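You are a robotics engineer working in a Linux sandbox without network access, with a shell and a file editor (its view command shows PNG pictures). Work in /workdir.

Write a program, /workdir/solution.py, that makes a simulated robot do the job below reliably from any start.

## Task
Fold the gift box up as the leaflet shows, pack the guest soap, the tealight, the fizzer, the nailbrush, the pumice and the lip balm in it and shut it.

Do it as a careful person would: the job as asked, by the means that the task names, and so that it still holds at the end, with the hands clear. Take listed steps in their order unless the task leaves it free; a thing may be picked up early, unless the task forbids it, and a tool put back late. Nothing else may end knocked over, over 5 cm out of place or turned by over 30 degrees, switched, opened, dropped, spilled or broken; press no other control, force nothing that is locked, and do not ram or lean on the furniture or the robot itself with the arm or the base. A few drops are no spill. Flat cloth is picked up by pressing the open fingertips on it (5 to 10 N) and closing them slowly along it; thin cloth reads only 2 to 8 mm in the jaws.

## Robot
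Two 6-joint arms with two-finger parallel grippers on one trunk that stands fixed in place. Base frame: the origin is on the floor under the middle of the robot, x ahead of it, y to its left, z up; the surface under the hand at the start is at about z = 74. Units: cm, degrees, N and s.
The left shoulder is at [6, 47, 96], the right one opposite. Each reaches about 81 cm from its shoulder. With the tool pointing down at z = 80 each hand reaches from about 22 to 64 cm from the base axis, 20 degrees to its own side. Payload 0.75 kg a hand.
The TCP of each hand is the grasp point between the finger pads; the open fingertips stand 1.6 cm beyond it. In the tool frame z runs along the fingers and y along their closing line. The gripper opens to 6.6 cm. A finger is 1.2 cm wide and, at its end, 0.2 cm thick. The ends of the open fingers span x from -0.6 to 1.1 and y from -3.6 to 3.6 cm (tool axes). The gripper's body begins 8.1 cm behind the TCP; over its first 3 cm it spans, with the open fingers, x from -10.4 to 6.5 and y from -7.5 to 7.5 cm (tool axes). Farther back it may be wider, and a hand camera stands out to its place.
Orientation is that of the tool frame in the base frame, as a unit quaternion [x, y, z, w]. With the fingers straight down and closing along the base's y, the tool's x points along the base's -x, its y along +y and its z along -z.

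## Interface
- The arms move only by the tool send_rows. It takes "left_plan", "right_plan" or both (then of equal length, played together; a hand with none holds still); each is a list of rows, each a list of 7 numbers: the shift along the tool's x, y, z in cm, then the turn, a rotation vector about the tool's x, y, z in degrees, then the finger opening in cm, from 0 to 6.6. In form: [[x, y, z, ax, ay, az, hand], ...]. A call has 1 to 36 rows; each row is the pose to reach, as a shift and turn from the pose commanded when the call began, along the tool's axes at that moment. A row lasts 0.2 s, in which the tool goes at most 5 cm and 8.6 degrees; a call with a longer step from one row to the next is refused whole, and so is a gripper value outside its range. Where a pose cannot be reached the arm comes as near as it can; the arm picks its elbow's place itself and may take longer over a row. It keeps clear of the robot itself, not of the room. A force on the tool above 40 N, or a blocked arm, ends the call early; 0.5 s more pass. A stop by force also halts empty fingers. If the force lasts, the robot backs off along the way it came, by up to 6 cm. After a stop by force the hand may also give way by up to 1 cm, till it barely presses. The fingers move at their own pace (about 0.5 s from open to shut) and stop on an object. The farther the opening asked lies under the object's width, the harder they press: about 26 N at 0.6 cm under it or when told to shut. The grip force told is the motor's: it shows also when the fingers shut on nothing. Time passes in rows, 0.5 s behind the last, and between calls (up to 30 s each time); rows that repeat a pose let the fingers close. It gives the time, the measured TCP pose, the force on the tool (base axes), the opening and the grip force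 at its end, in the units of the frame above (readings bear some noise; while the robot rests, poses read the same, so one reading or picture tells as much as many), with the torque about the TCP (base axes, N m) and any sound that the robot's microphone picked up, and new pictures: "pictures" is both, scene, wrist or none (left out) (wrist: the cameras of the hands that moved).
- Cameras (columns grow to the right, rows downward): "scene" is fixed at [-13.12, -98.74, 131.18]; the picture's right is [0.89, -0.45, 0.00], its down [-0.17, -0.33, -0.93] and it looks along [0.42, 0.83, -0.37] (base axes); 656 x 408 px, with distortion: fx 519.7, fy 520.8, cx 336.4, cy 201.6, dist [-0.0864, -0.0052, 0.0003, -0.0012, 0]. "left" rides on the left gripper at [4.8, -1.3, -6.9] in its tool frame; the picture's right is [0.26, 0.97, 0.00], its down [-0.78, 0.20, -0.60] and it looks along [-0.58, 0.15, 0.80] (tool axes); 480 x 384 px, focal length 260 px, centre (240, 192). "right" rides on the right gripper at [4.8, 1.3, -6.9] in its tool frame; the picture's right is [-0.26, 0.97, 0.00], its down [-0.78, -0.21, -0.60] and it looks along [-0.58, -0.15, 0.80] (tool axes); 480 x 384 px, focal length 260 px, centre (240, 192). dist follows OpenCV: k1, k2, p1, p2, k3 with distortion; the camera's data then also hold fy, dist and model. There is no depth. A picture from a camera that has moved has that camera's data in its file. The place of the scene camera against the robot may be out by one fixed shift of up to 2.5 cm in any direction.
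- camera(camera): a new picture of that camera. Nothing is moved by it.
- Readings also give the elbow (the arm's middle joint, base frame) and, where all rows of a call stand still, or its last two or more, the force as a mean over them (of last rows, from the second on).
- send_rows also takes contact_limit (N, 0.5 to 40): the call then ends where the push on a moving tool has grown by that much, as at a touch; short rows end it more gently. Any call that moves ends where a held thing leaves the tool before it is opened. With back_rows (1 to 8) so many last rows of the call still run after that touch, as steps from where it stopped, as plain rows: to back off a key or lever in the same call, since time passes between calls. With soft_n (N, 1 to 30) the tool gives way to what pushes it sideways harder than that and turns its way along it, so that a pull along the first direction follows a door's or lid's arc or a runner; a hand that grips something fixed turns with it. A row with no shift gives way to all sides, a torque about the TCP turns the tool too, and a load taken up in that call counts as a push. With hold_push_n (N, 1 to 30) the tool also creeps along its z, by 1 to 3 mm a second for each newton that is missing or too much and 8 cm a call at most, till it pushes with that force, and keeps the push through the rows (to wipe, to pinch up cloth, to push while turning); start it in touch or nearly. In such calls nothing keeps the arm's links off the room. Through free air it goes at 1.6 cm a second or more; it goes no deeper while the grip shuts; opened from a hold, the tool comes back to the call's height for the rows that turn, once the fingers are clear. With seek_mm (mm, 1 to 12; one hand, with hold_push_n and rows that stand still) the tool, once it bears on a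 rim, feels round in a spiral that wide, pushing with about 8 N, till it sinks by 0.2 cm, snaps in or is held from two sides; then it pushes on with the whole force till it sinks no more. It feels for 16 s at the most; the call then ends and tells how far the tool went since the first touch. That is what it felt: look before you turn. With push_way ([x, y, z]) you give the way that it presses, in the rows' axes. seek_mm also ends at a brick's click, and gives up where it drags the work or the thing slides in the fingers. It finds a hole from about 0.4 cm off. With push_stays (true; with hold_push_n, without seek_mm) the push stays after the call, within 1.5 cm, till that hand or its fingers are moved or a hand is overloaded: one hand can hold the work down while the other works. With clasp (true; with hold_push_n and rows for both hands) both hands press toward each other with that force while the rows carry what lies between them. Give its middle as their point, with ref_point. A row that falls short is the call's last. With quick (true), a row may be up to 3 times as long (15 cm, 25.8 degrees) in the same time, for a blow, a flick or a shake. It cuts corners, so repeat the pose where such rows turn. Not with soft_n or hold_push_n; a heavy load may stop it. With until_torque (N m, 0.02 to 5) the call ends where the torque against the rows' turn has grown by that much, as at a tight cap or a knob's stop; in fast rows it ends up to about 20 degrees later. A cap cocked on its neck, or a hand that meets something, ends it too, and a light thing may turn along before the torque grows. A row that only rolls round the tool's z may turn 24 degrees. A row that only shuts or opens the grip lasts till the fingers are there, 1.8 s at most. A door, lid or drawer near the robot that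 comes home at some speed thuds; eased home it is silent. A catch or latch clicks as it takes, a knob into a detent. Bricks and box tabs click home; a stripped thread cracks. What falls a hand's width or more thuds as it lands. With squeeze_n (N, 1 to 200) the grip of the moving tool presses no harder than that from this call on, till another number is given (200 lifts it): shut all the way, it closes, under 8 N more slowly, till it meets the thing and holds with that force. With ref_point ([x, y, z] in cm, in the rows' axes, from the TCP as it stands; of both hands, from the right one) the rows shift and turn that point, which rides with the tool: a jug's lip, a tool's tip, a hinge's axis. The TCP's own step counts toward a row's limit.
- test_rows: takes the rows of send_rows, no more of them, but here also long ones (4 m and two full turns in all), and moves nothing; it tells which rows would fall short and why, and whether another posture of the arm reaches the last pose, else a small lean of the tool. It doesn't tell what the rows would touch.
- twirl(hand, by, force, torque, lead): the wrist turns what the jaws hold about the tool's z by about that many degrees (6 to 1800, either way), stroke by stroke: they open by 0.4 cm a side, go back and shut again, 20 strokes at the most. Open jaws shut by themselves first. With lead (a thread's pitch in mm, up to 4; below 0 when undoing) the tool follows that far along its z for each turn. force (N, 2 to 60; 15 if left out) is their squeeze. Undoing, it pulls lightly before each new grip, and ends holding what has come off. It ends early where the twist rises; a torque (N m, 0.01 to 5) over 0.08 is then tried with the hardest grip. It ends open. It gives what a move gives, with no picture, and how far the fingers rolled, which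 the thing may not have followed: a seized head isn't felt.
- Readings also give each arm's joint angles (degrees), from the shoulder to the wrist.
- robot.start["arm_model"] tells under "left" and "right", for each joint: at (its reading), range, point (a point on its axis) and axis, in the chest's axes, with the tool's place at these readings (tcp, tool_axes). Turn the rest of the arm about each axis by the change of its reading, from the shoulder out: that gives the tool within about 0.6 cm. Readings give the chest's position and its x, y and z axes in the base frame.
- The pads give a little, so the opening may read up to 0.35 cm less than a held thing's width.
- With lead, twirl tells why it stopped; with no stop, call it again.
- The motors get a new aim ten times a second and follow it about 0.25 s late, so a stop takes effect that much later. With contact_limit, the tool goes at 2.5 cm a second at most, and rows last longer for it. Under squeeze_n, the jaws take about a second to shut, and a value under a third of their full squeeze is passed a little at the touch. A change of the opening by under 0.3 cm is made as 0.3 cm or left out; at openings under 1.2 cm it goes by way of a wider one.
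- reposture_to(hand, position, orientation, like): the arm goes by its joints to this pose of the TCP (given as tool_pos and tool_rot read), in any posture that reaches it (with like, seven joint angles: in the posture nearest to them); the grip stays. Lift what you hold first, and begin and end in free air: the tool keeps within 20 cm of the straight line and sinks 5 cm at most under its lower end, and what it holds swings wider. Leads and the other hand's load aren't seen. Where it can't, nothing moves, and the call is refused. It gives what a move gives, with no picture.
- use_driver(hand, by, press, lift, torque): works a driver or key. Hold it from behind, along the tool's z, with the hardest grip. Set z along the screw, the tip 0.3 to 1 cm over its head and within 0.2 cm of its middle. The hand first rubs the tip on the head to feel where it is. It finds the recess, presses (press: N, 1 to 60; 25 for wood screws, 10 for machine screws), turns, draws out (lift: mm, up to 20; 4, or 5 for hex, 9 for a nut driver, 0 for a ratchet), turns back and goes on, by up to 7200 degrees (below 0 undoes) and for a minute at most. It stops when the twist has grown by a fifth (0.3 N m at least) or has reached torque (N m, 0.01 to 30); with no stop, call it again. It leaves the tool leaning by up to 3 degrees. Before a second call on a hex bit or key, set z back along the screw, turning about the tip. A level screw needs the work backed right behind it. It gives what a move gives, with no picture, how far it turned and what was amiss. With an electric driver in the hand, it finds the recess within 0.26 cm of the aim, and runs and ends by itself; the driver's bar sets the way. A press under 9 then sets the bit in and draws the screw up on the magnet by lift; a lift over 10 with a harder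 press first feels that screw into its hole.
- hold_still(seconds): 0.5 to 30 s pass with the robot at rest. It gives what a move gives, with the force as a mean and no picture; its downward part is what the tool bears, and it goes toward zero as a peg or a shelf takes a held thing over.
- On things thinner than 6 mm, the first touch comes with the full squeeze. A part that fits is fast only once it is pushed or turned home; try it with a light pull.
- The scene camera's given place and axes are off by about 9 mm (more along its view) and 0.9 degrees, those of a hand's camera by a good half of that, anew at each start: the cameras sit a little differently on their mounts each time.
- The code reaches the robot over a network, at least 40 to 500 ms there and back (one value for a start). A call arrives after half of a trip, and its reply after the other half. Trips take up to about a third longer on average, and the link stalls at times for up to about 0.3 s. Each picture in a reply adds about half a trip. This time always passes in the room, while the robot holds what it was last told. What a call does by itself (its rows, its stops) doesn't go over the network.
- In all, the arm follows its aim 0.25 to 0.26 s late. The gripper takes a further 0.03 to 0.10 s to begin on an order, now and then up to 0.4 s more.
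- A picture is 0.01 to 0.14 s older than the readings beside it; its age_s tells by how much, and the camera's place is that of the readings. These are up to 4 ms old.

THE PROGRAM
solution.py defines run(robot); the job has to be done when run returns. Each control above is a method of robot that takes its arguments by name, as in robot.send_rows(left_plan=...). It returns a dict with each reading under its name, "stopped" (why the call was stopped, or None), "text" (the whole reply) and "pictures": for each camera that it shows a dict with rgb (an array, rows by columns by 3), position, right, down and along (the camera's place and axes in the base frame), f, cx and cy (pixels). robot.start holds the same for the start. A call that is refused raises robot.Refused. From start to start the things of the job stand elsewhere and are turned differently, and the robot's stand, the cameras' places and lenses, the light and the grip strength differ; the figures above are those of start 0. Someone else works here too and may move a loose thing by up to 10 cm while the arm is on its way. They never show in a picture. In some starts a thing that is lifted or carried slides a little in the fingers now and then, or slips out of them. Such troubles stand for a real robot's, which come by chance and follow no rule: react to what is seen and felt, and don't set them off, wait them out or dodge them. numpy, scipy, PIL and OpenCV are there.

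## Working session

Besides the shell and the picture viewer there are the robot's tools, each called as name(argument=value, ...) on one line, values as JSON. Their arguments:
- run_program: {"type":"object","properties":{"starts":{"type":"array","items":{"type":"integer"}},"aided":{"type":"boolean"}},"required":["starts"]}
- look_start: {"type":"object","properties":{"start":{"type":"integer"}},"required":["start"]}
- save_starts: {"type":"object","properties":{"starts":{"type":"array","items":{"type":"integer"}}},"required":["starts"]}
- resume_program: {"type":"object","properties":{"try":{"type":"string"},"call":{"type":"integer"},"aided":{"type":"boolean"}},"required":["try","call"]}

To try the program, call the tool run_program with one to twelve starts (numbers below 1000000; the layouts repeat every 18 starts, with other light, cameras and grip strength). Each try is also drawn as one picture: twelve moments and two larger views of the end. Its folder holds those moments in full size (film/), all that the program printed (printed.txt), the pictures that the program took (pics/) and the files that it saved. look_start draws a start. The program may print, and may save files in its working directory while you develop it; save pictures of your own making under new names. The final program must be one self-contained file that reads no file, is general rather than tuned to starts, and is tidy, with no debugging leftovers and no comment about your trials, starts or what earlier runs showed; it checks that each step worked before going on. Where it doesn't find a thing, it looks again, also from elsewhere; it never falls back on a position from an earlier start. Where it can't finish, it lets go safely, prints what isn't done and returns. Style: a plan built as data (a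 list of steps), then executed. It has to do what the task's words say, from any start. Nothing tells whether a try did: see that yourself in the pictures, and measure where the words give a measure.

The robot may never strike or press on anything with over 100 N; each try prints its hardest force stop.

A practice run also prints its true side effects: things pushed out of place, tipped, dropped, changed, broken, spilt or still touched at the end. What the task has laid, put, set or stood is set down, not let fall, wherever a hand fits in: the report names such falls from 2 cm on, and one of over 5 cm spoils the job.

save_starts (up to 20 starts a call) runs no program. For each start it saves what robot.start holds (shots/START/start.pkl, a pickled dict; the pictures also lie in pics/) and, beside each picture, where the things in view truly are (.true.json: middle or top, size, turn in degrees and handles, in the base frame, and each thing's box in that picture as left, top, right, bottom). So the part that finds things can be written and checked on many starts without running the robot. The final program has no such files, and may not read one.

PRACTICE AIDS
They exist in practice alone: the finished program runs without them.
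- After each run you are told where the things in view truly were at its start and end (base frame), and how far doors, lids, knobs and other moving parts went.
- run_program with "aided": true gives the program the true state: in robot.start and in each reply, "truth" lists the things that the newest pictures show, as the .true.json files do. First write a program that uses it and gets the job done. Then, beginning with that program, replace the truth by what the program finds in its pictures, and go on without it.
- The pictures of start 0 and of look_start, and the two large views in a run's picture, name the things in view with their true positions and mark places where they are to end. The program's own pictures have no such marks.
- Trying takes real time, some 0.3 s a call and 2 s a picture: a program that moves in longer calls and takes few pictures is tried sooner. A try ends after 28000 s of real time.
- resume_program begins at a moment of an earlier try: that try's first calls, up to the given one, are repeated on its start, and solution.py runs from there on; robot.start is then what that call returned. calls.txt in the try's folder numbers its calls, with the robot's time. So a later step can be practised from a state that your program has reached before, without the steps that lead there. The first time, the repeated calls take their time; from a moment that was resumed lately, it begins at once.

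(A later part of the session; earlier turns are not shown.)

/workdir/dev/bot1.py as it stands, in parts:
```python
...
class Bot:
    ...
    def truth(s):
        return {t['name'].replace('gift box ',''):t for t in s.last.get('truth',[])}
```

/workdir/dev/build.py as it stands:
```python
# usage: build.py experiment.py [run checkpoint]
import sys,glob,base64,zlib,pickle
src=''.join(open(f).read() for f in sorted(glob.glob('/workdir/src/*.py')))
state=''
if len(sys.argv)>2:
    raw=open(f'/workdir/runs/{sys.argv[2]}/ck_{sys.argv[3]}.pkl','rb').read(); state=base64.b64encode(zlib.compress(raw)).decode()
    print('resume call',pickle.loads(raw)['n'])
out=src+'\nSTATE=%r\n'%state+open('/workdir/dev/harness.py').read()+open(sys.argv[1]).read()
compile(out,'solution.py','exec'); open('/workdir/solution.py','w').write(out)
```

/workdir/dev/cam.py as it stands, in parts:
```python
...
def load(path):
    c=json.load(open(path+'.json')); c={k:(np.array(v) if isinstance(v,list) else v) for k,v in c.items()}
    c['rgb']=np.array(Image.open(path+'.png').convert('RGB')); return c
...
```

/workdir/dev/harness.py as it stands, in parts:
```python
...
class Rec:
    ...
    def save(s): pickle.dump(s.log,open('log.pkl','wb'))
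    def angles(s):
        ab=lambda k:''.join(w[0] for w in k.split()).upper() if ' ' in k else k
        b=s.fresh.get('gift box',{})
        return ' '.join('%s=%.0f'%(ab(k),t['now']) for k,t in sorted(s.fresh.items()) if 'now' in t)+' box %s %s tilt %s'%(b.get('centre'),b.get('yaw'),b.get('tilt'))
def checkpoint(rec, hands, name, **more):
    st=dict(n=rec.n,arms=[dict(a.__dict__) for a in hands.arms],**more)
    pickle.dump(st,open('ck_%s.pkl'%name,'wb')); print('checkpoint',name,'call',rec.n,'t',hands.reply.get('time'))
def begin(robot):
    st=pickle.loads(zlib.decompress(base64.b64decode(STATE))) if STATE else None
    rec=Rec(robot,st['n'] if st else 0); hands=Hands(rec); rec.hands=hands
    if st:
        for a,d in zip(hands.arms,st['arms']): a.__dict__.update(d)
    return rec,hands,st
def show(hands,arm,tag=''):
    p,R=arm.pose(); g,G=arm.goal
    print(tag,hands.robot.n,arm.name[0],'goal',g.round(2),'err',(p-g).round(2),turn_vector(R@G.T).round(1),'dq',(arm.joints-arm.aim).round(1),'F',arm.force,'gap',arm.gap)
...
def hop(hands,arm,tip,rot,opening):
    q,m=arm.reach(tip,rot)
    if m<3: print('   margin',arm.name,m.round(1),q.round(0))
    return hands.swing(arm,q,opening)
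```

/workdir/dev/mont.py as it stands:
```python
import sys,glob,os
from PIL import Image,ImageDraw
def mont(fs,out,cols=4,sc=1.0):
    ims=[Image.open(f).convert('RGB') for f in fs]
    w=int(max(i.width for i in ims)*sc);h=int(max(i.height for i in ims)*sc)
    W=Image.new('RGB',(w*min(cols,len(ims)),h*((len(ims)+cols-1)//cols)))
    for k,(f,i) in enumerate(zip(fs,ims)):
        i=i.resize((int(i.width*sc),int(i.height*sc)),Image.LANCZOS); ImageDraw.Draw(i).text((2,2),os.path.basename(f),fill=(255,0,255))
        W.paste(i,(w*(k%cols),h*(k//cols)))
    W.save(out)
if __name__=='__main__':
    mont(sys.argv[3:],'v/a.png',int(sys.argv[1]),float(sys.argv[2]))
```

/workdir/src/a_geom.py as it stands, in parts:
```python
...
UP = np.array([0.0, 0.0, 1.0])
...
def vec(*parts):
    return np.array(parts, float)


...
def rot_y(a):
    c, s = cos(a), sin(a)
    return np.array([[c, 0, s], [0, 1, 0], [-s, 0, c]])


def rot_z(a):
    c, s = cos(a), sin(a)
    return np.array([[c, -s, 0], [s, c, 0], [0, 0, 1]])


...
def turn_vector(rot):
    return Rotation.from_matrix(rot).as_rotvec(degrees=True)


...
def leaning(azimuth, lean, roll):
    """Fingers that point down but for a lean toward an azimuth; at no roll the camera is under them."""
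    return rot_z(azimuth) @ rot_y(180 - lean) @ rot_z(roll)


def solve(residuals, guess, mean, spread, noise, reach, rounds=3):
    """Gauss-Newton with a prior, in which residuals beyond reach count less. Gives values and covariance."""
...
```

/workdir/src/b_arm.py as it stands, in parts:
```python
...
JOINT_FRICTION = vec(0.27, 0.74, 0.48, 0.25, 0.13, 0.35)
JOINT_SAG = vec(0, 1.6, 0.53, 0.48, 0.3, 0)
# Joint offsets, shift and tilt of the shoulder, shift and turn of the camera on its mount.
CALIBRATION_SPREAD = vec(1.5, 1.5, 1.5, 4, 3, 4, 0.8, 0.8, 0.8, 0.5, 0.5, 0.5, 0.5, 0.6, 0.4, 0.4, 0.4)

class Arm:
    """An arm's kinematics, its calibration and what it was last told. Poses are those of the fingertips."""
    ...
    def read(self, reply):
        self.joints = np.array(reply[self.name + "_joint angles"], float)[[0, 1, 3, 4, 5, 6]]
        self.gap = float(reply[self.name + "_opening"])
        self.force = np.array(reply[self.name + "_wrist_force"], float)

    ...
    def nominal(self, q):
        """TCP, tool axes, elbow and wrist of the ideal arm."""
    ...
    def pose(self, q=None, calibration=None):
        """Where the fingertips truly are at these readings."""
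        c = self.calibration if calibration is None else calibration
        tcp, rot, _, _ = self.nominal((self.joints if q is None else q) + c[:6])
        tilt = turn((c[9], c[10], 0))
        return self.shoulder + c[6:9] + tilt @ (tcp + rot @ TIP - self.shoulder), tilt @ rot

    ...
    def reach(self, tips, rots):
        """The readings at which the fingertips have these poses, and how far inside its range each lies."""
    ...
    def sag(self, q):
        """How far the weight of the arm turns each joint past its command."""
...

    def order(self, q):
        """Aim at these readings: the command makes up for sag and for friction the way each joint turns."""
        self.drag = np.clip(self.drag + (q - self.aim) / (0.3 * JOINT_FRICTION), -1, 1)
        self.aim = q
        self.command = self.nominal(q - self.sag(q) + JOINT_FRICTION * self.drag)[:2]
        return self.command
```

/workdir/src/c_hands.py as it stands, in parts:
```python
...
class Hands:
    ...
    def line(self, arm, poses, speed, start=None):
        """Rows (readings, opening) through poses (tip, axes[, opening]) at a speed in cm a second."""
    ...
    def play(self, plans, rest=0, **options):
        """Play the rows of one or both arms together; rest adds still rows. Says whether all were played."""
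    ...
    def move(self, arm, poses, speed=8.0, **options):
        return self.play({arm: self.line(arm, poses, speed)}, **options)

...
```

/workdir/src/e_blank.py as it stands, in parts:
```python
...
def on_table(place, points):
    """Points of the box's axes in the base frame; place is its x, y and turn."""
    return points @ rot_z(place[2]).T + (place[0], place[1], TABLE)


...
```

```bash
cd /workdir; cat > dev/t10.py <<'EOF'
import sys,glob,pickle
exec(''.join(open(f).read() for f in sorted(glob.glob('/workdir/src/*.py'))))
np.set_printoptions(suppress=True, linewidth=200, precision=2)
def jac(a,q,back):
    def f(q):
        p,R=a.nominal(q)[:2]; return p-back*R[:,2],R
    p,R=f(q); J=np.zeros((6,6))
    for i in range(6):
        d=np.zeros(6); d[i]=1e-3; p2,R2=f(q+d)
        J[:3,i]=(p2-p)/100/np.radians(1e-3); J[3:,i]=turn_vector(R2@R.T)/1e-3
    return J
data=[]
for run in ('005_start2','007_start2'):
    log=pickle.load(open(f'runs/{run}/log.pkl','rb'))
    for e in log:
        if (run=='007_start2' and e['n']>12): continue
        r=e['reply']
        if e['call']!='send_rows': continue
        for n in ('left','right'):
            a=Arm(n,r); d=e['arms'][n]
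            cmd=d['aim']-a.sag(d['aim'])+JOINT_FRICTION*d['drag']
            data.append((a,np.concatenate([r[n+'_mean force'] if n+'_mean force' in r else r[n+'_wrist_force'],r[n+'_wrist_torque']]),a.joints-cmd-a.sag(a.joints)))
from scipy.optimize import least_squares
Js=[jac(a,a.joints,0) for a,_,_ in data]
def model(x,J,dq):
    tau=np.exp(x[:6])*dq; w=np.exp(x[6:12]*0); lam=np.exp(vec(x[6],x[6],x[6],x[7],x[7],x[7]))
    return np.linalg.solve(J@J.T+np.diag(lam),J@tau)
def res(x): return np.concatenate([(model(x,J,dq)-W)/vec(1,1,1,.05,.05,.05) for J,(a,W,dq) in zip(Js,data)])
for g in ((-6,-6),(-6,0),(-3,-3)):
    s=least_squares(res,np.r_[np.log([2,4,4,.3,.6,.2]),g,0,0,0,0]); print(np.exp(s.x[:6]),'Nm/deg',np.exp(s.x[6:8]),np.sqrt(np.mean(s.fun**2)))
print(s.fun.reshape(-1,6)[-6:])
EOF
python3 dev/t10.py
```

```text
[0.   4.01 6.91 2.76 9.81 2.87] Nm/deg [ 0.03 10.09] 2.8541741125048126
[0.   4.01 6.91 2.76 9.81 2.87] Nm/deg [ 0.03 10.09] 2.854174111606435
[0.   4.01 6.91 2.76 9.81 2.87] Nm/deg [ 0.03 10.09] 2.8541741141530172
[[ 1.62  0.56  1.28 -1.76 -6.18  2.39]
 [ 0.18 -0.6   2.52 -0.1  -0.13 -0.64]
 [ 3.23 -4.16 -1.14 -2.31 -0.34  1.57]
 [-2.82  0.66 -3.17  7.97 -6.47 -3.9 ]
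 [ 2.31 -3.81 -0.76 -1.16 -1.    1.66]
 [-3.63 -4.22 -2.79  9.37 -8.27 -5.72]]
```

```bash
cd /workdir; python3 - <<'EOF'
s=open('src/b_arm.py').read()
s=s.replace("JOINT_SAG = vec(0, 1.6, 0.53, 0.48, 0.3, 0)\n","JOINT_SAG = vec(0, 1.6, 0.53, 0.48, 0.3, 0)\nJOINT_GIVE = vec(0.3, 0.25, 0.15, 0.5, 0.25, 1.0)\n")
s=s.replace('''    def order(self, q):''','''    def pressing(self, tip, rot, force):
        """The pose to aim at so that the soft arm bears on what it touches here with this force."""
        q = self.reach(tip, rot)[0]
        levers = np.array([self.pose(q + step)[0] - tip for step in 0.01 * np.eye(6)]) / np.radians(0.01) / 100
        return self.pose(q + JOINT_GIVE * (levers @ force))

    def order(self, q):''')
open('src/b_arm.py','w').write(s)
EOF
cat > exp/e3.py <<'EOF'
def run(robot):
    rec,hands,st=begin(robot)
    try:
        L,R=hands.arms; place=st['place']; yaw=place[2]
        B=lambda x,y,z:on_table(place,vec(x,y,z))
        rl=leaning(-70,30,0)
        rr=rot_z(yaw)@rot_y(8)@leaning(-90,15,0)      # leaning toward box -y, outer (+x) finger lower
        def F(x,y,z): return B(x,y,z)-rr[:,1]*3.3*np.sign(rr[:,1]@(B(1,0,0)-B(0,0,0)))
        hands.play({L:hop(hands,L,B(0,-4,7),rl,0),R:hop(hands,R,F(15,3,7),rr,6.6)})
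        hands.play({L:hands.line(L,[(B(0,-4,1.5),rl),(B(0,-4,0.9),rl),L.pressing(B(0,-4,0.9),rl,-8*UP)],4),R:hands.line(R,[(F(14.8,3,1.5),rr),(F(14.8,3,0.6),rr),R.pressing(F(14.8,3,0.6),rr,-3*UP)],4)},2,pictures='both')
        show(hands,L);show(hands,R);print(rec.angles()); print(L.pose()[0]-B(0,-4,0.3), R.pose()[0]-F(14.8,3,0))
        z0=(R.pose()[0]-F(14.8,3,0))[2]
        checkpoint(rec,hands,'down',place=place,z0=z0)
        for x,z in ((14.8,0.1),(13.6,0.1),(13.3,0.1),(13.2,0.6),(12.9,1.4),(12,2.6),(9.3,3.6)):
            hands.move(R,[(F(x,3,z+z0),rr)],3,rest=2,pictures='both'); show(hands,R,(x,z)); print(rec.angles())
        checkpoint(rec,hands,'up',place=place,z0=z0)
    finally: rec.save()
EOF
python3 dev/build.py exp/e3.py 005_start2 survey
```

```text
resume call 9
```

resume_program(try="005_start2", call=9, aided=true)

```text
start 2: the program ran to its end; ended at 54 s after 9 calls; force stops 0; side effects: gift box is still touched; picture: runs/008_start2/film.png
truly, at the start (base frame, cm): gift box middle [44.0, -4.9, 74.1], turned 172.0 degrees; guest soap middle [44.0, 30.3, 74.9], turned -146.0 degrees; gift box inside top [44.0, -5.1, 74.3], turned 172.0 degrees; tealight middle [43.7, 20.1, 74.8], turned 145.0 degrees; fizzer middle [55.6, 30.8, 74.9], turned -121.0 degrees; nailbrush middle [61.4, -27.0, 74.9], turned 167.0 degrees; pumice middle [54.0, -47.4, 74.9], turned -47.0 degrees; lip balm middle [44.0, -40.2, 74.9], turned 29.0 degrees; gift box right front ear middle [34.0, 6.6, 74.1], turned to -0.0 degrees (shut 90.0, open 0.0); gift box inner wall middle [46.1, 10.0, 74.1], turned to 0.0 degrees (shut 90.0, open 0.0); gift box wall top middle [45.8, 7.4, 74.1], turned to -0.0 degrees (shut 90.0, open 0.0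); gift box front wall middle [45.4, 4.8, 74.1], turned to -0.0 degrees (shut 90.0, open 0.0); gift box right back ear middle [31.3, -12.9, 74.1], turned to 0.0 degrees (shut 90.0, open 0.0); gift box right side middle [32.6, -3.3, 74.1], turned to 0.0 degrees (shut 90.0, open 0.0); gift box right lid wing middle [30.9, -22.6, 74.1], turned to 0.0 degrees (shut 90.0, open 0.0); gift box back wall middle [42.7, -14.6, 74.1], turned to -0.0 degrees (shut 90.0, open 0.0)
truly, at the end (base frame, cm): gift box middle [44.2, -5.1, 74.1], turned 172.0 degrees; guest soap middle [44.0, 30.3, 74.9], turned -146.0 degrees; gift box inside top [44.1, -5.3, 74.3], turned 172.0 degrees; tealight middle [43.7, 20.1, 74.8], turned 145.0 degrees; nailbrush middle [61.4, -27.0, 74.9], turned 167.0 degrees; pumice middle [54.0, -47.4, 74.9], turned -47.0 degrees; lip balm middle [44.0, -40.2, 74.9], turned 29.0 degrees; gift box front wall middle [45.6, 4.6, 74.2], turned to 0.0 degrees (shut 90.0, open 0.0); gift box right side middle [32.8, -3.5, 74.2], turned to 1.3 degrees (shut 90.0, open 0.0); gift box wall top middle [45.9, 7.2, 74.2], turned to -0.0 degrees (shut 90.0, open 0.0); gift box right back ear middle [31.4, -13.1, 74.2], turned to 0.0 degrees (shut 90.0, open 0.0); gift box inner wall middle [46.3, 9.8, 74.2], turned to -0.0 degrees (shut 90.0, open 0.0); gift box back wall middle [42.8, -14.8, 74.1], turned to 0.0 degrees (shut 90.0, open 0.0); gift box right front ear middle [34.2, 6.4, 74.2], turned to 0.0 degrees (shut 90.0, open 0.0); gift box left side middle [55.6, -6.7, 74.2], turned to 0.0 degrees (shut 90.0, open 0.0); gift box left front ear middle [57.0, 3.2, 74.2], turned to 0.0 degrees (shut 90.0, open 0.0)
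truly, parts that move: gift box right front ear turns from 90 (shut) to 0 (open) degrees: -0 at the start, -0 to -0 on the way, 0 at the end; gift box inner wall turns from 90 (shut) to 0 (open) degrees: 0 at the start, 0 to 0 on the way, -0 at the end; gift box wall top turns from 90 (shut) to 0 (open) degrees: -0 at the start, -0 to -0 on the way, -0 at the end; gift box front wall turns from 90 (shut) to 0 (open) degrees: -0 at the start, -0 to -0 on the way, 0 at the end; gift box right back ear turns from 90 (shut) to 0 (open) degrees: 0 at the start, 0 to 0 on the way, 0 at the end; gift box right side turns from 90 (shut) to 0 (open) degrees: 0 at the start, 0 to 1.3 on the way, 1.3 at the end; gift box right lid wing turns from 90 (shut) to 0 (open) degrees: 0 at the start, 0 to 0 on the way, 0 at the end; gift box back wall turns from 90 (shut) to 0 (open) degrees: -0 at the start, -0 to -0 on the way, 0 at the end
 11 l goal [44.5  -0.29 73.32] err [ 0.45 -0.59  1.53] [-1.2 -1.3 -0.1] dq [ 0.1 -1.2 -0.3 -0.  -0.3 -0. ] F [ 0.5 -0.5 14.8] gap 0.0
 11 r goal [32.57 -6.55 74.69] err [ 0.08 -0.08  0.09] [-0.1 -0.3  0.5] dq [-0.1 -0.2  0.1 -0.2  0.  -0.4] F [-2.6 -2.7  6.5] gap 6.59
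FW=0 IW=-0 LFE=0 LS=0 RBE=0 RFE=0 RS=0 WT=-0 box [44.1, -5.1, 74.1] 172.0 tilt 0
[-0.08 -0.01  0.55] [-0.05 -0.29  0.32]
checkpoint down call 11 t 38.7
(14.8, 0.1) 12 r goal [32.71 -6.35 74.88] err [ 0.1  -0.13 -0.04] [-0.2 -0.4  0.6] dq [-0.1 -0.   0.2 -0.5 -0.3 -0.3] F [1.5 0.9 0.1] gap 6.6
FW=0 IW=-0 LFE=0 LS=0 RBE=0 RFE=0 RS=0 WT=-0 box [44.1, -5.1, 74.1] 172.0 tilt 0
(13.6, 0.1) 13 r goal [33.9  -6.5  74.88] err [-0.19 -0.01 -0.12] [0.1 0.3 0.1] dq [ 0.   0.1  0.2  0.6 -0.1 -0.5] F [-5.8 -5.7  2.4] gap 6.6
BW=-0 FW=0 IW=-0 LS=0 RBE=0 RFE=0 RS=-0 WT=-0 box [44.2, -5.1, 74.1] 172.0 tilt 0
(13.3, 0.1) 14 r goal [34.19 -6.54 74.88] err [-0.45  0.14 -0.13] [-0.   0.4  0.5] dq [ 0.4  0.1  0.2  0.6 -0.  -0.5] F [-7.8 -6.4  5.1] gap 6.6
BW=-0 FW=0 IW=-0 LS=0 RBE=0 RFE=0 RS=-0 WT=-0 box [44.2, -5.1, 74.1] 172.0 tilt 0
(13.2, 0.6) 15 r goal [34.29 -6.55 75.38] err [-0.07  0.05  0.1 ] [-0.1 -0.1  0.5] dq [ 0.1 -0.1 -0.  -0.1  0.2 -0.3] F [ 1.3  2.5 -4.6] gap 6.6
BW=0 FW=0 IW=-0 LS=0 RBE=0 RFE=0 RS=1 WT=-0 box [44.2, -5.1, 74.1] 172.0 tilt 0
(12.9, 1.4) 16 r goal [34.59 -6.59 76.18] err [-0.14  0.1   0.02] [-0.2 -0.1  0.3] dq [ 0.3  0.  -0.1 -0.3  0.2  0.2] F [-0.1  0.5 -6. ] gap 6.6
BW=0 FW=0 IW=-0 LS=0 RBE=0 RFE=0 RS=1 WT=-0 box [44.2, -5.1, 74.1] 172.0 tilt 0
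(12, 2.6) 17 r goal [35.48 -6.7  77.38] err [-0.05  0.12  0.11] [ 0.  -0.1  0.1] dq [ 0.2 -0.1 -0.1 -0.2  0.1  0.2] F [-1.3  0.9 -5.5] gap 6.6
BW=0 FW=0 IW=-0 LS=0 RBE=0 RFE=0 RS=1 WT=-0 box [44.2, -5.1, 74.1] 172.0 tilt 0
(9.3, 3.6) 18 r goal [38.16 -7.05 78.38] err [-0.11 -0.09 -0.07] [-0.3  0.2  0.1] dq [ 0.1  0.   0.  -0.1  0.3  0. ] F [-6.  -6.4  2.3] gap 6.6
BW=0 FW=0 IW=-0 LFE=0 LS=0 RBE=0 RFE=0 RS=1 WT=-0 box [44.2, -5.1, 74.1] 172.0 tilt 0
checkpoint up call 18 t 53.5
```

```bash
cd /workdir; ls runs/008_start2/pics/*right.png | tr '\n' ' '; python3 dev/mont.py 2 1.3 $(ls runs/008_start2/pics/*right.png | tail -8 | sed -n '1p;3p;4p;5p')
```

```text
runs/008_start2/pics/014_right.png runs/008_start2/pics/017_right.png runs/008_start2/pics/018_right.png runs/008_start2/pics/019_right.png runs/008_start2/pics/020_right.png runs/008_start2/pics/021_right.png runs/008_start2/pics/022_right.png runs/008_start2/pics/023_right.png runs/008_start2/pics/024_right.png 
```

View /workdir/v/a.png

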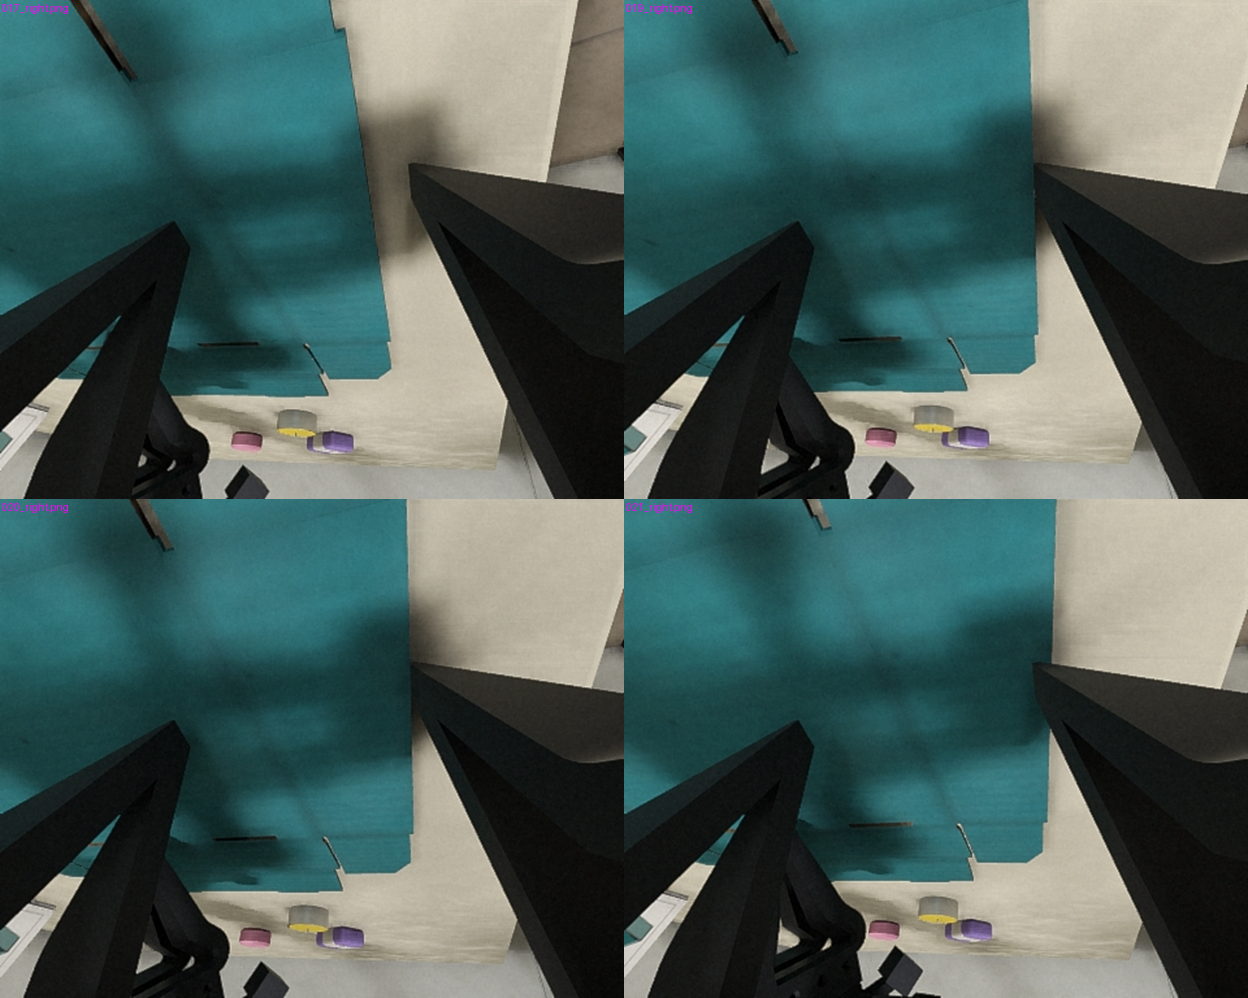

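```bash
cd /workdir; cat > exp/e4.py <<'EOF'
def run(robot):
    rec,hands,st=begin(robot)
    try:
        L,R=hands.arms; place=st['place']; yaw=place[2]; z0=st['z0']
        B=lambda x,y,z:on_table(place,vec(x,y,z))
        ex=B(1,0,0)-B(0,0,0)
        for tilt,force,down in ((8,5,2),(8,10,2),(25,5,2),(25,10,3)):
            rr=rot_z(yaw)@rot_y(tilt)@leaning(-90,15,0)
            def F(x,y,z): return B(x,y,z)-rr[:,1]*3.3*np.sign(rr[:,1]@ex)
            P=lambda x,z,f:R.pressing(F(x,3,z+z0),rr,f)
            print('variant',tilt,force,down)
            hands.move(R,[(F(14.8,3,1.2),rr),P(14.4,0,-1*UP),P(13.8,0,-force*ex-down*UP)],2,rest=2,pictures='scene'); show(hands,R,(R.pose()[0]-F(13.89,3,z0))@rot_z(yaw)); print(rec.angles())
            hands.move(R,[P(13.8,0,-force*ex+2*UP),P(13.7,0.8,-force*ex+2*UP)],1,rest=2,pictures='scene'); show(hands,R,(R.pose()[0]-F(13.89,3,z0))@rot_z(yaw)); print(rec.angles())
            if rec.truth['right side']['now']>8: break
        checkpoint(rec,hands,'up',place=place,z0=z0)
    finally: rec.save()
EOF
python3 dev/build.py exp/e4.py 008_start2 down
```

```text
resume call 11
```

resume_program(try="008_start2", call=11, aided=true)

```text
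start 2: the program ran to its end; ended at 68 s after 8 calls; force stops 0; side effects: gift box is still touched; picture: runs/009_start2/film.png
truly, at the start (base frame, cm): gift box middle [44.0, -4.9, 74.1], turned 172.0 degrees; guest soap middle [44.0, 30.3, 74.9], turned -146.0 degrees; gift box inside top [44.0, -5.1, 74.3], turned 172.0 degrees; tealight middle [43.7, 20.1, 74.8], turned 145.0 degrees; fizzer middle [55.6, 30.8, 74.9], turned -121.0 degrees; nailbrush middle [61.4, -27.0, 74.9], turned 167.0 degrees; pumice middle [54.0, -47.4, 74.9], turned -47.0 degrees; lip balm middle [44.0, -40.2, 74.9], turned 29.0 degrees; gift box right front ear middle [34.0, 6.6, 74.1], turned to -0.0 degrees (shut 90.0, open 0.0); gift box inner wall middle [46.1, 10.0, 74.1], turned to 0.0 degrees (shut 90.0, open 0.0); gift box wall top middle [45.8, 7.4, 74.1], turned to -0.0 degrees (shut 90.0, open 0.0); gift box front wall middle [45.4, 4.8, 74.1], turned to -0.0 degrees (shut 90.0, open 0.0); gift box right back ear middle [31.3, -12.9, 74.1], turned to 0.0 degrees (shut 90.0, open 0.0); gift box right side middle [32.6, -3.3, 74.1], turned to 0.0 degrees (shut 90.0, open 0.0); gift box right lid wing middle [30.9, -22.6, 74.1], turned to 0.0 degrees (shut 90.0, open 0.0); gift box back wall middle [42.7, -14.6, 74.1], turned to -0.0 degrees (shut 90.0, open 0.0)
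truly, at the end (base frame, cm): gift box middle [44.6, -5.0, 74.1], turned 173.0 degrees; guest soap middle [44.0, 30.3, 74.9], turned -146.0 degrees; gift box inside top [44.6, -5.2, 74.3], turned 173.0 degrees; tealight middle [43.7, 20.1, 74.8], turned 145.0 degrees; fizzer middle [55.6, 30.8, 74.9], turned -121.0 degrees; nailbrush middle [61.4, -27.0, 74.9], turned 167.0 degrees; pumice middle [54.0, -47.4, 74.9], turned -47.0 degrees; lip balm middle [44.0, -40.2, 74.9], turned 29.0 degrees; gift box right side middle [33.2, -3.6, 74.2], turned to 0.4 degrees (shut 90.0, open 0.0); gift box front wall middle [45.8, 4.7, 74.2], turned to 0.0 degrees (shut 90.0, open 0.0); gift box right back ear middle [32.0, -13.2, 74.2], turned to 0.0 degrees (shut 90.0, open 0.0); gift box wall top middle [46.2, 7.3, 74.2], turned to -0.0 degrees (shut 90.0, open 0.0); gift box inner wall middle [46.5, 9.9, 74.2], turned to -0.0 degrees (shut 90.0, open 0.0); gift box right front ear middle [34.5, 6.3, 74.2], turned to 0.0 degrees (shut 90.0, open 0.0); gift box left side middle [56.0, -6.5, 74.2], turned to 0.0 degrees (shut 90.0, open 0.0); gift box back wall middle [43.4, -14.7, 74.1], turned to -0.0 degrees (shut 90.0, open 0.0)
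truly, parts that move: gift box right front ear turns from 90 (shut) to 0 (open) degrees: -0 at the start, -0 to -0 on the way, 0 at the end; gift box inner wall turns from 90 (shut) to 0 (open) degrees: 0 at the start, 0 to 0 on the way, -0 at the end; gift box wall top turns from 90 (shut) to 0 (open) degrees: -0 at the start, -0 to -0 on the way, -0 at the end; gift box front wall turns from 90 (shut) to 0 (open) degrees: -0 at the start, -0 to -0 on the way, 0 at the end; gift box right back ear turns from 90 (shut) to 0 (open) degrees: 0 at the start, 0 to 0 on the way, 0 at the end; gift box right side turns from 90 (shut) to 0 (open) degrees: 0 at the start, 0 to 1.3 on the way, 0.4 at the end; gift box right lid wing turns from 90 (shut) to 0 (open) degrees: 0 at the start, 0 to 0 on the way, 0 at the end; gift box back wall turns from 90 (shut) to 0 (open) degrees: -0 at the start, -0 to -0 on the way, -0 at the end
variant 8 5 2
[-0.09  0.02 -0.07] 12 r goal [34.21 -6.8  74.71] err [-0.52  0.3  -0.  ] [-0.1  0.3  0.4] dq [ 0.7  0.  -0.1  0.1  0.3  0.2] F [-7.3 -6.2  4.3] gap 6.6
BW=0 FW=0 IW=-0 LS=0 RBE=0 RFE=0 RS=0 WT=-0 box [44.1, -5.1, 74.1] 172.0 tilt 0
[-0.83 -0.04  1.24] 13 r goal [34.5  -6.56 76.02] err [-0.06  0.02 -0.  ] [-0.1 -0.1  0.3] dq [ 0.1  0.  -0.  -0.1  0.1 -0.2] F [ 0.6  0.7 -6.4] gap 6.6
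BW=-0 FW=0 IW=-0 LS=0 RBE=0 RFE=0 RS=1 WT=-0 box [44.3, -5.1, 74.1] 172.0 tilt 0
variant 8 10 2
[-0.29  0.17 -0.05] 14 r goal [34.82 -6.99 74.9 ] err [-0.95  0.33 -0.17] [-0.5  0.7  0.8] dq [ 1.   0.1 -0.1  0.4  0.7 -0.1] F [-8.5 -7.1  2.9] gap 6.6
BW=0 FW=0 IW=-0 LS=0 RBE=0 RFE=0 RS=0 WT=-0 box [44.3, -5.1, 74.1] 172.0 tilt 0
[-1.56  0.07  1.39] 15 r goal [35.1  -6.76 76.21] err [ 0.04  0.03 -0.03] [ 0.1  0.2 -0.3] dq [-0.1  0.1 -0.2  0.2  0.1  0.1] F [-0.6  0.4 -5.1] gap 6.6
BW=0 FW=0 IW=-0 LS=0 RBE=0 RFE=0 RS=0 WT=-0 box [44.4, -5.1, 74.1] 172.0 tilt 0
variant 25 5 2
[ 0.39 -0.17  0.07] 16 r goal [33.9  -6.83 75.6 ] err [-0.93  0.62  0.19] [0.1 0.1 1.1] dq [ 1.3 -0.3  0.   0.6  0.2 -0.4] F [-9.4 -8.   9. ] gap 6.6
FW=0 IW=-0 LFE=0 LS=0 RBE=0 RFE=0 RS=0 WT=-0 box [44.4, -5.1, 74.1] 172.0 tilt 0
[-0.84 -0.02  1.19] 17 r goal [34.14 -6.58 76.9 ] err [0.03 0.07 0.01] [-0.1  0.   0.1] dq [ 0.   0.1 -0.3  0.4  0.2 -0.5] F [-1.   0.6 -6.7] gap 6.6
FW=0 IW=-0 LFE=0 LS=0 RBE=0 RFE=0 RS=1 WT=-0 box [44.5, -5.1, 74.1] 172.0 tilt 0
variant 25 10 3
[ 0.1  -0.22  0.07] 18 r goal [34.41 -7.17 75.61] err [-1.14  0.96  0.18] [0.1 0.1 1.7] dq [ 1.6 -0.1 -0.3  1.   0.1 -1. ] F [-8.6 -5.1  9. ] gap 6.6
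FW=0 IW=-0 LFE=0 LS=0 RBE=0 RFE=0 RS=1 WT=-0 box [44.5, -5.1, 74.1] 172.0 tilt 0
[-1.48  0.05  1.49] 19 r goal [34.69 -6.85 77.03] err [0.11 0.19 0.17] [ 0.3 -0.3 -0.2] dq [ 0.1 -0.  -0.3 -0.4  0.1  0.6] F [ 0.5  2.  -6.5] gap 6.6
BW=-0 FW=0 IW=-0 LS=0 RBE=0 RFE=0 RS=0 WT=-0 box [44.6, -5.0, 74.1] 173.0 tilt 0
checkpoint up call 19 t 67.7
```

```bash
cd /workdir; sed -i 's/JOINT_GIVE = vec(0.3, /JOINT_GIVE = vec(0.85, /' src/b_arm.py
cat > exp/e5.py <<'EOF'
def run(robot):
    rec,hands,st=begin(robot)
    try:
        L,R=hands.arms; place=st['place']; yaw=place[2]
        B=lambda x,y,z:on_table(place,vec(x,y,z))
        ey=B(0,1,0)-B(0,0,0)
        rr=leaning(60,30,0)
        rl=rot_z(yaw)@leaning(90,55,90)
        low=-np.sign(rl[2,1])
        def F(x,y,z): return B(x,y,z)-rl[:,1]*3.4*low
        hands.play({R:hop(hands,R,B(0,-2,7),rr,0),L:hop(hands,L,F(0,-19,7),rl,6.6)})
        hands.play({R:hands.line(R,[(B(0,-2,1.5),rr),(B(0,-2,0.8),rr),R.pressing(B(0,-2,0.8),rr,-8*UP)],4),L:hands.line(L,[(F(0,-19,1.5),rl),(F(0,-19,0.3),rl),L.pressing(F(0,-19,0.2),rl,-3*UP)],4)},2,pictures='both')
        show(hands,L);show(hands,R);print(rec.angles()); print(R.pose()[0]-B(0,-2,0.3), L.pose()[0]-F(0,-19,0))
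        z0=(L.pose()[0]-F(0,-19,0))[2]
        checkpoint(rec,hands,'down',place=place,z0=z0)
        for y,z in ((-17.6,0),(-17,0),(-16.3,0),(-15.5,0),(-15.5,1),(-14.5,2.5)):
            hands.move(L,[(F(0,y,z+z0),rl)],2,rest=2,pictures='both'); show(hands,L,(L.pose()[0]-F(0,0,z0))@rot_z(yaw)); print(rec.angles())
        checkpoint(rec,hands,'up',place=place,z0=z0)
    finally: rec.save()
EOF
python3 dev/build.py exp/e5.py 005_start2 survey
```

```text
resume call 9
```

resume_program(try="005_start2", call=9, aided=true)

```text
start 2: the program ran to its end; ended at 53 s after 8 calls; force stops 0; side effects: gift box is still touched; picture: runs/010_start2/film.png
truly, at the start (base frame, cm): gift box middle [44.0, -4.9, 74.1], turned 172.0 degrees; guest soap middle [44.0, 30.3, 74.9], turned -146.0 degrees; gift box inside top [44.0, -5.1, 74.3], turned 172.0 degrees; tealight middle [43.7, 20.1, 74.8], turned 145.0 degrees; fizzer middle [55.6, 30.8, 74.9], turned -121.0 degrees; nailbrush middle [61.4, -27.0, 74.9], turned 167.0 degrees; pumice middle [54.0, -47.4, 74.9], turned -47.0 degrees; lip balm middle [44.0, -40.2, 74.9], turned 29.0 degrees; gift box right front ear middle [34.0, 6.6, 74.1], turned to -0.0 degrees (shut 90.0, open 0.0); gift box inner wall middle [46.1, 10.0, 74.1], turned to 0.0 degrees (shut 90.0, open 0.0); gift box wall top middle [45.8, 7.4, 74.1], turned to -0.0 degrees (shut 90.0, open 0.0); gift box front wall middle [45.4, 4.8, 74.1], turned to -0.0 degrees (shut 90.0, open 0.0); gift box right back ear middle [31.3, -12.9, 74.1], turned to 0.0 degrees (shut 90.0, open 0.0); gift box right side middle [32.6, -3.3, 74.1], turned to 0.0 degrees (shut 90.0, open 0.0); gift box right lid wing middle [30.9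, -22.6, 74.1], turned to 0.0 degrees (shut 90.0, open 0.0); gift box back wall middle [42.7, -14.6, 74.1], turned to -0.0 degrees (shut 90.0, open 0.0)
truly, at the end (base frame, cm): gift box middle [44.1, -4.8, 74.1], turned 172.0 degrees; guest soap middle [44.0, 30.3, 74.9], turned -146.0 degrees; gift box inside top [44.1, -5.0, 74.3], turned 172.0 degrees; tealight middle [43.6, 19.6, 74.8], turned 148.0 degrees; nailbrush middle [61.4, -27.0, 74.9], turned 167.0 degrees; pumice middle [54.0, -47.4, 74.9], turned -47.0 degrees; lip balm middle [44.0, -40.2, 74.9], turned 29.0 degrees; gift box wall top middle [45.9, 7.5, 74.2], turned to -0.0 degrees (shut 90.0, open 0.0); gift box inner wall middle [46.3, 10.1, 74.2], turned to -0.0 degrees (shut 90.0, open 0.0); gift box front wall middle [45.5, 4.8, 74.2], turned to 0.0 degrees (shut 90.0, open 0.0); gift box right side middle [32.7, -3.2, 74.2], turned to 0.0 degrees (shut 90.0, open 0.0); gift box back wall middle [42.7, -14.5, 74.1], turned to 0.0 degrees (shut 90.0, open 0.0); gift box left side middle [55.5, -6.5, 74.2], turned to 0.0 degrees (shut 90.0, open 0.0); gift box right front ear middle [34.1, 6.7, 74.2], turned to 0.0 degrees (shut 90.0, open 0.0); gift box left front ear middle [56.9, 3.4, 74.2], turned to 0.0 degrees (shut 90.0, open 0.0); gift box right back ear middle [31.4, -12.8, 74.2], turned to 0.0 degrees (shut 90.0, open 0.0)
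truly, parts that move: gift box right front ear turns from 90 (shut) to 0 (open) degrees: -0 at the start, -0 to -0 on the way, 0 at the end; gift box inner wall turns from 90 (shut) to 0 (open) degrees: 0 at the start, 0 to 0 on the way, -0 at the end; gift box wall top turns from 90 (shut) to 0 (open) degrees: -0 at the start, -0 to -0 on the way, -0 at the end; gift box front wall turns from 90 (shut) to 0 (open) degrees: -0 at the start, -0 to -0 on the way, 0 at the end; gift box right back ear turns from 90 (shut) to 0 (open) degrees: 0 at the start, 0 to 0 on the way, 0 at the end; gift box right side turns from 90 (shut) to 0 (open) degrees: 0 at the start, 0 to 0 on the way, 0 at the end; gift box right lid wing turns from 90 (shut) to 0 (open) degrees: 0 at the start, 0 to 0 on the way, 0 at the end; gift box back wall turns from 90 (shut) to 0 (open) degrees: -0 at the start, -0 to -0 on the way, 0 at the end
 11 l goal [46.51 12.17 76.56] err [ 0.82 -0.15  1.09] [-0.9 -1.4  0.7] dq [-0.2 -0.9 -0.4  0.8 -0.2 -0.4] F [-1.3 -0.2 12. ] gap 6.47
 11 r goal [44.23 -3.42 73.34] err [0.28 0.58 1.32] [ 0.9 -1.1  0.4] dq [ 0.2 -1.2 -0.3 -0.2  0.  -0.1] F [-3.7 -3.7 13.9] gap 0.0
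BW=0 FW=0 IW=-0 LFE=0 LS=0 RBE=0 RFE=0 RS=0 WT=-0 box [44.1, -4.9, 74.1] 172.0 tilt 0
[-0.27  0.02  0.36] [ 0.63 -0.05  0.86]
checkpoint down call 11 t 38.4
[ -0.04 -17.55   0.05] 12 l goal [46.52 10.68 77.65] err [ 0.03 -0.06  0.05] [0.1 0.  0.4] dq [ 0.1 -0.2  0.2  0.2 -0.3  0.1] F [-3.   2.3 -4.8] gap 6.6
BW=0 FW=0 IW=-0 LFE=0 LS=0 RBE=0 RFE=0 RS=0 WT=-0 box [44.1, -4.9, 74.1] 172.0 tilt 0
[ -0.16 -16.94   0.38] 13 l goal [46.45 10.08 77.65] err [ 0.15 -0.08  0.38] [-0.4 -0.5  0.1] dq [-0.  -0.4  0.1  0.4 -0.1 -0.4] F [-6.6  4.3  2.9] gap 6.6
BW=0 FW=0 IW=-0 LFE=0 LS=0 RBE=0 RFE=0 RS=0 WT=-0 box [44.1, -4.9, 74.1] 172.0 tilt 0
[ -0.08 -16.26  -0.06] 14 l goal [46.36  9.39 77.65] err [ 0.07 -0.05 -0.06] [-0.3 -0.   0.1] dq [-0.   0.2 -0.2  0.3  0.1 -0.3] F [-8.6  4.5  4.7] gap 6.6
BW=0 FW=0 IW=-0 LFE=0 LS=0 RBE=0 RFE=0 RS=0 WT=-0 box [44.1, -4.9, 74.1] 172.0 tilt 0
[  0.06 -15.44  -0.05] 15 l goal [46.26  8.6  77.65] err [-0.07 -0.06 -0.05] [-0.2  0.  -0. ] dq [ 0.   0.1  0.1  0.4  0.1 -0.4] F [-9.2  5.6  4.1] gap 6.6
BW=0 FW=0 IW=-0 LFE=0 LS=0 RBE=0 RFE=0 RS=0 WT=-0 box [44.1, -4.8, 74.1] 172.0 tilt 0
[  0.12 -15.45   0.85] 16 l goal [46.26  8.6  78.65] err [-0.12 -0.03 -0.15] [-0.1 -0.1 -0.3] dq [ 0.   0.2  0.   0.1  0.1 -0.5] F [ 9.1 -5.7 -7.6] gap 6.6
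BW=0 FW=0 IW=-0 LFE=0 LS=0 RBE=0 RFE=0 RS=0 WT=-0 box [44.1, -4.8, 74.1] 172.0 tilt 0
[  0.07 -14.49   2.41] 17 l goal [46.13  7.6  80.15] err [-0.07  0.   -0.09] [ 0.3 -0.  -0.1] dq [ 0.1 -0.  -0.  -0.4 -0.1  0.2] F [-0.8  1.3 -5.3] gap 6.6
BW=0 FW=0 IW=-0 LFE=0 LS=0 RBE=0 RFE=0 RS=0 WT=-0 box [44.1, -4.8, 74.1] 172.0 tilt 0
checkpoint up call 17 t 52.4
```

```bash
cd /workdir; sed -i 's/F(0,/F(-2,/g' exp/e5.py; python3 dev/build.py exp/e5.py 005_start2 survey
```

```text
resume call 9
```

resume_program(try="005_start2", call=9, aided=true)

```text
start 2: the program ran to its end; ended at 52 s after 8 calls; force stops 0; side effects: gift box is still touched; picture: runs/011_start2/film.png
truly, at the start (base frame, cm): gift box middle [44.0, -4.9, 74.1], turned 172.0 degrees; guest soap middle [44.0, 30.3, 74.9], turned -146.0 degrees; gift box inside top [44.0, -5.1, 74.3], turned 172.0 degrees; tealight middle [43.7, 20.1, 74.8], turned 145.0 degrees; fizzer middle [55.6, 30.8, 74.9], turned -121.0 degrees; nailbrush middle [61.4, -27.0, 74.9], turned 167.0 degrees; pumice middle [54.0, -47.4, 74.9], turned -47.0 degrees; lip balm middle [44.0, -40.2, 74.9], turned 29.0 degrees; gift box right front ear middle [34.0, 6.6, 74.1], turned to -0.0 degrees (shut 90.0, open 0.0); gift box inner wall middle [46.1, 10.0, 74.1], turned to 0.0 degrees (shut 90.0, open 0.0); gift box wall top middle [45.8, 7.4, 74.1], turned to -0.0 degrees (shut 90.0, open 0.0); gift box front wall middle [45.4, 4.8, 74.1], turned to -0.0 degrees (shut 90.0, open 0.0); gift box right back ear middle [31.3, -12.9, 74.1], turned to 0.0 degrees (shut 90.0, open 0.0); gift box right side middle [32.6, -3.3, 74.1], turned to 0.0 degrees (shut 90.0, open 0.0); gift box right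 lid wing middle [30.9, -22.6, 74.1], turned to 0.0 degrees (shut 90.0, open 0.0); gift box back wall middle [42.7, -14.6, 74.1], turned to -0.0 degrees (shut 90.0, open 0.0)
truly, at the end (base frame, cm): gift box middle [44.1, -4.9, 74.1], turned 172.0 degrees; guest soap middle [44.0, 30.3, 74.9], turned -146.0 degrees; gift box inside top [44.0, -5.1, 74.3], turned 172.0 degrees; tealight middle [43.7, 20.1, 74.8], turned 145.0 degrees; nailbrush middle [61.4, -27.0, 74.9], turned 167.0 degrees; pumice middle [54.0, -47.4, 74.9], turned -47.0 degrees; lip balm middle [44.0, -40.2, 74.9], turned 29.0 degrees; gift box wall top middle [45.8, 7.5, 74.1], turned to -0.0 degrees (shut 90.0, open 0.0); gift box inner wall middle [46.2, 10.1, 74.1], turned to 0.0 degrees (shut 90.0, open 0.0); gift box front wall middle [45.4, 4.8, 74.2], turned to 0.0 degrees (shut 90.0, open 0.0); gift box right side middle [32.6, -3.3, 74.1], turned to 0.0 degrees (shut 90.0, open 0.0); gift box back wall middle [42.7, -14.6, 74.1], turned to 0.0 degrees (shut 90.0, open 0.0); gift box left side middle [55.5, -6.5, 74.2], turned to 0.0 degrees (shut 90.0, open 0.0); gift box left front ear middle [56.8, 3.4, 74.2], turned to 0.0 degrees (shut 90.0, open 0.0); gift box right front ear middle [34.1, 6.6, 74.2], turned to 0.0 degrees (shut 90.0, open 0.0); gift box right back ear middle [31.3, -12.9, 74.2], turned to 0.0 degrees (shut 90.0, open 0.0)
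truly, parts that move: gift box right front ear turns from 90 (shut) to 0 (open) degrees: -0 at the start, -0 to -0 on the way, 0 at the end; gift box inner wall turns from 90 (shut) to 0 (open) degrees: 0 at the start, 0 to 0 on the way, 0 at the end; gift box wall top turns from 90 (shut) to 0 (open) degrees: -0 at the start, -0 to -0 on the way, -0 at the end; gift box front wall turns from 90 (shut) to 0 (open) degrees: -0 at the start, -0 to -0 on the way, 0 at the end; gift box right back ear turns from 90 (shut) to 0 (open) degrees: 0 at the start, 0 to 0 on the way, 0 at the end; gift box right side turns from 90 (shut) to 0 (open) degrees: 0 at the start, 0 to 0 on the way, 0 at the end; gift box right lid wing turns from 90 (shut) to 0 (open) degrees: 0 at the start, 0 to 0 on the way, 0 at the end; gift box back wall turns from 90 (shut) to 0 (open) degrees: -0 at the start, -0 to -0 on the way, 0 at the end
 11 l goal [48.49 11.92 76.53] err [0.39 0.08 0.68] [-0.4 -0.6  0.2] dq [-0.3 -0.6 -0.1  0.1  0.2 -0. ] F [-8.8  3.7 11.5] gap 6.51
 11 r goal [44.23 -3.42 73.34] err [0.26 0.42 1.3 ] [ 0.7 -1.   0.5] dq [ 0.1 -1.3 -0.1 -0.2  0.1 -0.3] F [-5.  -5.6 14.5] gap 0.0
BW=0 FW=0 IW=-0 LFE=0 LS=0 RBE=0 RFE=0 RS=0 WT=-0 box [44.0, -4.9, 74.1] 172.0 tilt 0
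[-0.29 -0.13  0.33] [0.2  0.18 0.42]
checkpoint down call 11 t 38.1
[ -0.15 -17.54   0.35] 12 l goal [48.51 10.42 77.21] err [ 0.14 -0.08  0.35] [-0.2 -0.2  0.1] dq [-0.  -0.3 -0.1  0.1  0.   0.1] F [-8.1  5.2  2.2] gap 6.6
BW=0 FW=0 IW=-0 LFE=0 LS=0 RBE=0 RFE=0 RS=0 WT=-0 box [44.0, -4.9, 74.1] 172.0 tilt 0
[ -0.39 -17.19   0.35] 13 l goal [48.43  9.83 77.21] err [0.41 0.14 0.35] [-0.5 -0.2  0.4] dq [-0.4 -0.1 -0.2  0.3  0.2 -0.1] F [-8.6  6.3  7.2] gap 6.57
BW=0 FW=0 IW=-0 LFE=0 LS=0 RBE=0 RFE=0 RS=0 WT=-0 box [44.0, -4.9, 74.1] 172.0 tilt 0
[ -0.54 -16.75   0.31] 14 l goal [48.34  9.13 77.21] err [0.6  0.38 0.31] [-0.5 -0.4  0.6] dq [-0.7 -0.1 -0.2  0.3  0.2 -0.3] F [-9.   6.7  7.2] gap 6.58
BW=0 FW=0 IW=0 LFE=0 LS=0 RBE=0 RFE=0 RS=0 WT=-0 box [44.0, -4.9, 74.1] 172.0 tilt 0
[ -0.59 -16.03   0.33] 15 l goal [48.24  8.34 77.21] err [0.66 0.45 0.33] [-0.5 -0.4  0.8] dq [-0.8 -0.2 -0.1  0.4  0.2 -0.4] F [-8.   7.2  6.9] gap 6.58
BW=0 FW=-0 IW=0 LFE=0 LS=0 RBE=0 RFE=0 RS=0 WT=-0 box [44.0, -4.9, 74.1] 172.0 tilt 0
[  0.21 -15.47   0.85] 16 l goal [48.24  8.34 78.21] err [-0.21 -0.01 -0.15] [ 0.1  0.1 -0.2] dq [ 0.1  0.   0.3 -0.  -0.  -0.2] F [ 8.  -4.4 -7.6] gap 6.6
BW=0 FW=0 IW=0 LFE=0 LS=0 RBE=0 RFE=0 RS=0 WT=-0 box [44.0, -4.9, 74.1] 172.0 tilt 0
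[ -0.   -14.57   2.41] 17 l goal [48.11  7.35 79.71] err [ 0.01  0.07 -0.09] [ 0.   0.1 -0.1] dq [-0.1  0.1 -0.1 -0.1  0.1 -0. ] F [-0.6  1.2 -5.7] gap 6.6
BW=0 FW=0 IW=0 LFE=0 LS=0 RBE=0 RFE=0 RS=0 WT=-0 box [44.1, -4.9, 74.1] 172.0 tilt 0
checkpoint up call 17 t 51.9
```

```bash
cd /workdir; cat > exp/e4.py <<'EOF'
def run(robot):
    rec,hands,st=begin(robot)
    try:
        L,R=hands.arms; place=st['place']; yaw=place[2]; z0=st['z0']-0.07
        B=lambda x,y,z:on_table(place,vec(x,y,z))
        ex=B(1,0,0)-B(0,0,0)
        hands.move(L,[L.pressing(B(0,-4,0.85),leaning(-70,30,0),-14*UP+3*ex)])
        for tilt,force,down,speed in ((8,8,2,2),(8,12,2,6)):
            rr=rot_z(yaw)@rot_y(tilt)@leaning(-90,15,0)
            def F(x,y,z): return B(x,y,z)-rr[:,1]*3.3*np.sign(rr[:,1]@ex)
            P=lambda x,z,f:R.pressing(F(x,0,z+z0),rr,f)
            def sh(): show(hands,R,(R.pose()[0]-F(13.89,0,z0))@rot_z(yaw)); print(rec.angles())
            print('variant',tilt,force,down)
            hands.move(R,[(F(14.8,0,1.2),rr),P(14.4,0,-1*UP),P(13.8,0,-force*ex-down*UP)],2,rest=2,pictures='scene'); sh()
            for z,f in ((0,0),(0,2),(0.1,3),(0.3,3),(0.8,3)) if speed<3 else ((0.8,3),):
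                hands.move(R,[P(13.8,z,-force*ex+f*UP)],speed,rest=1,pictures='scene'); sh()
            if rec.truth['right side']['now']>8: break
        checkpoint(rec,hands,'up',place=place,z0=z0)
    finally: rec.save()
EOF
python3 dev/build.py exp/e4.py 008_start2 down
```

```text
resume call 11
```

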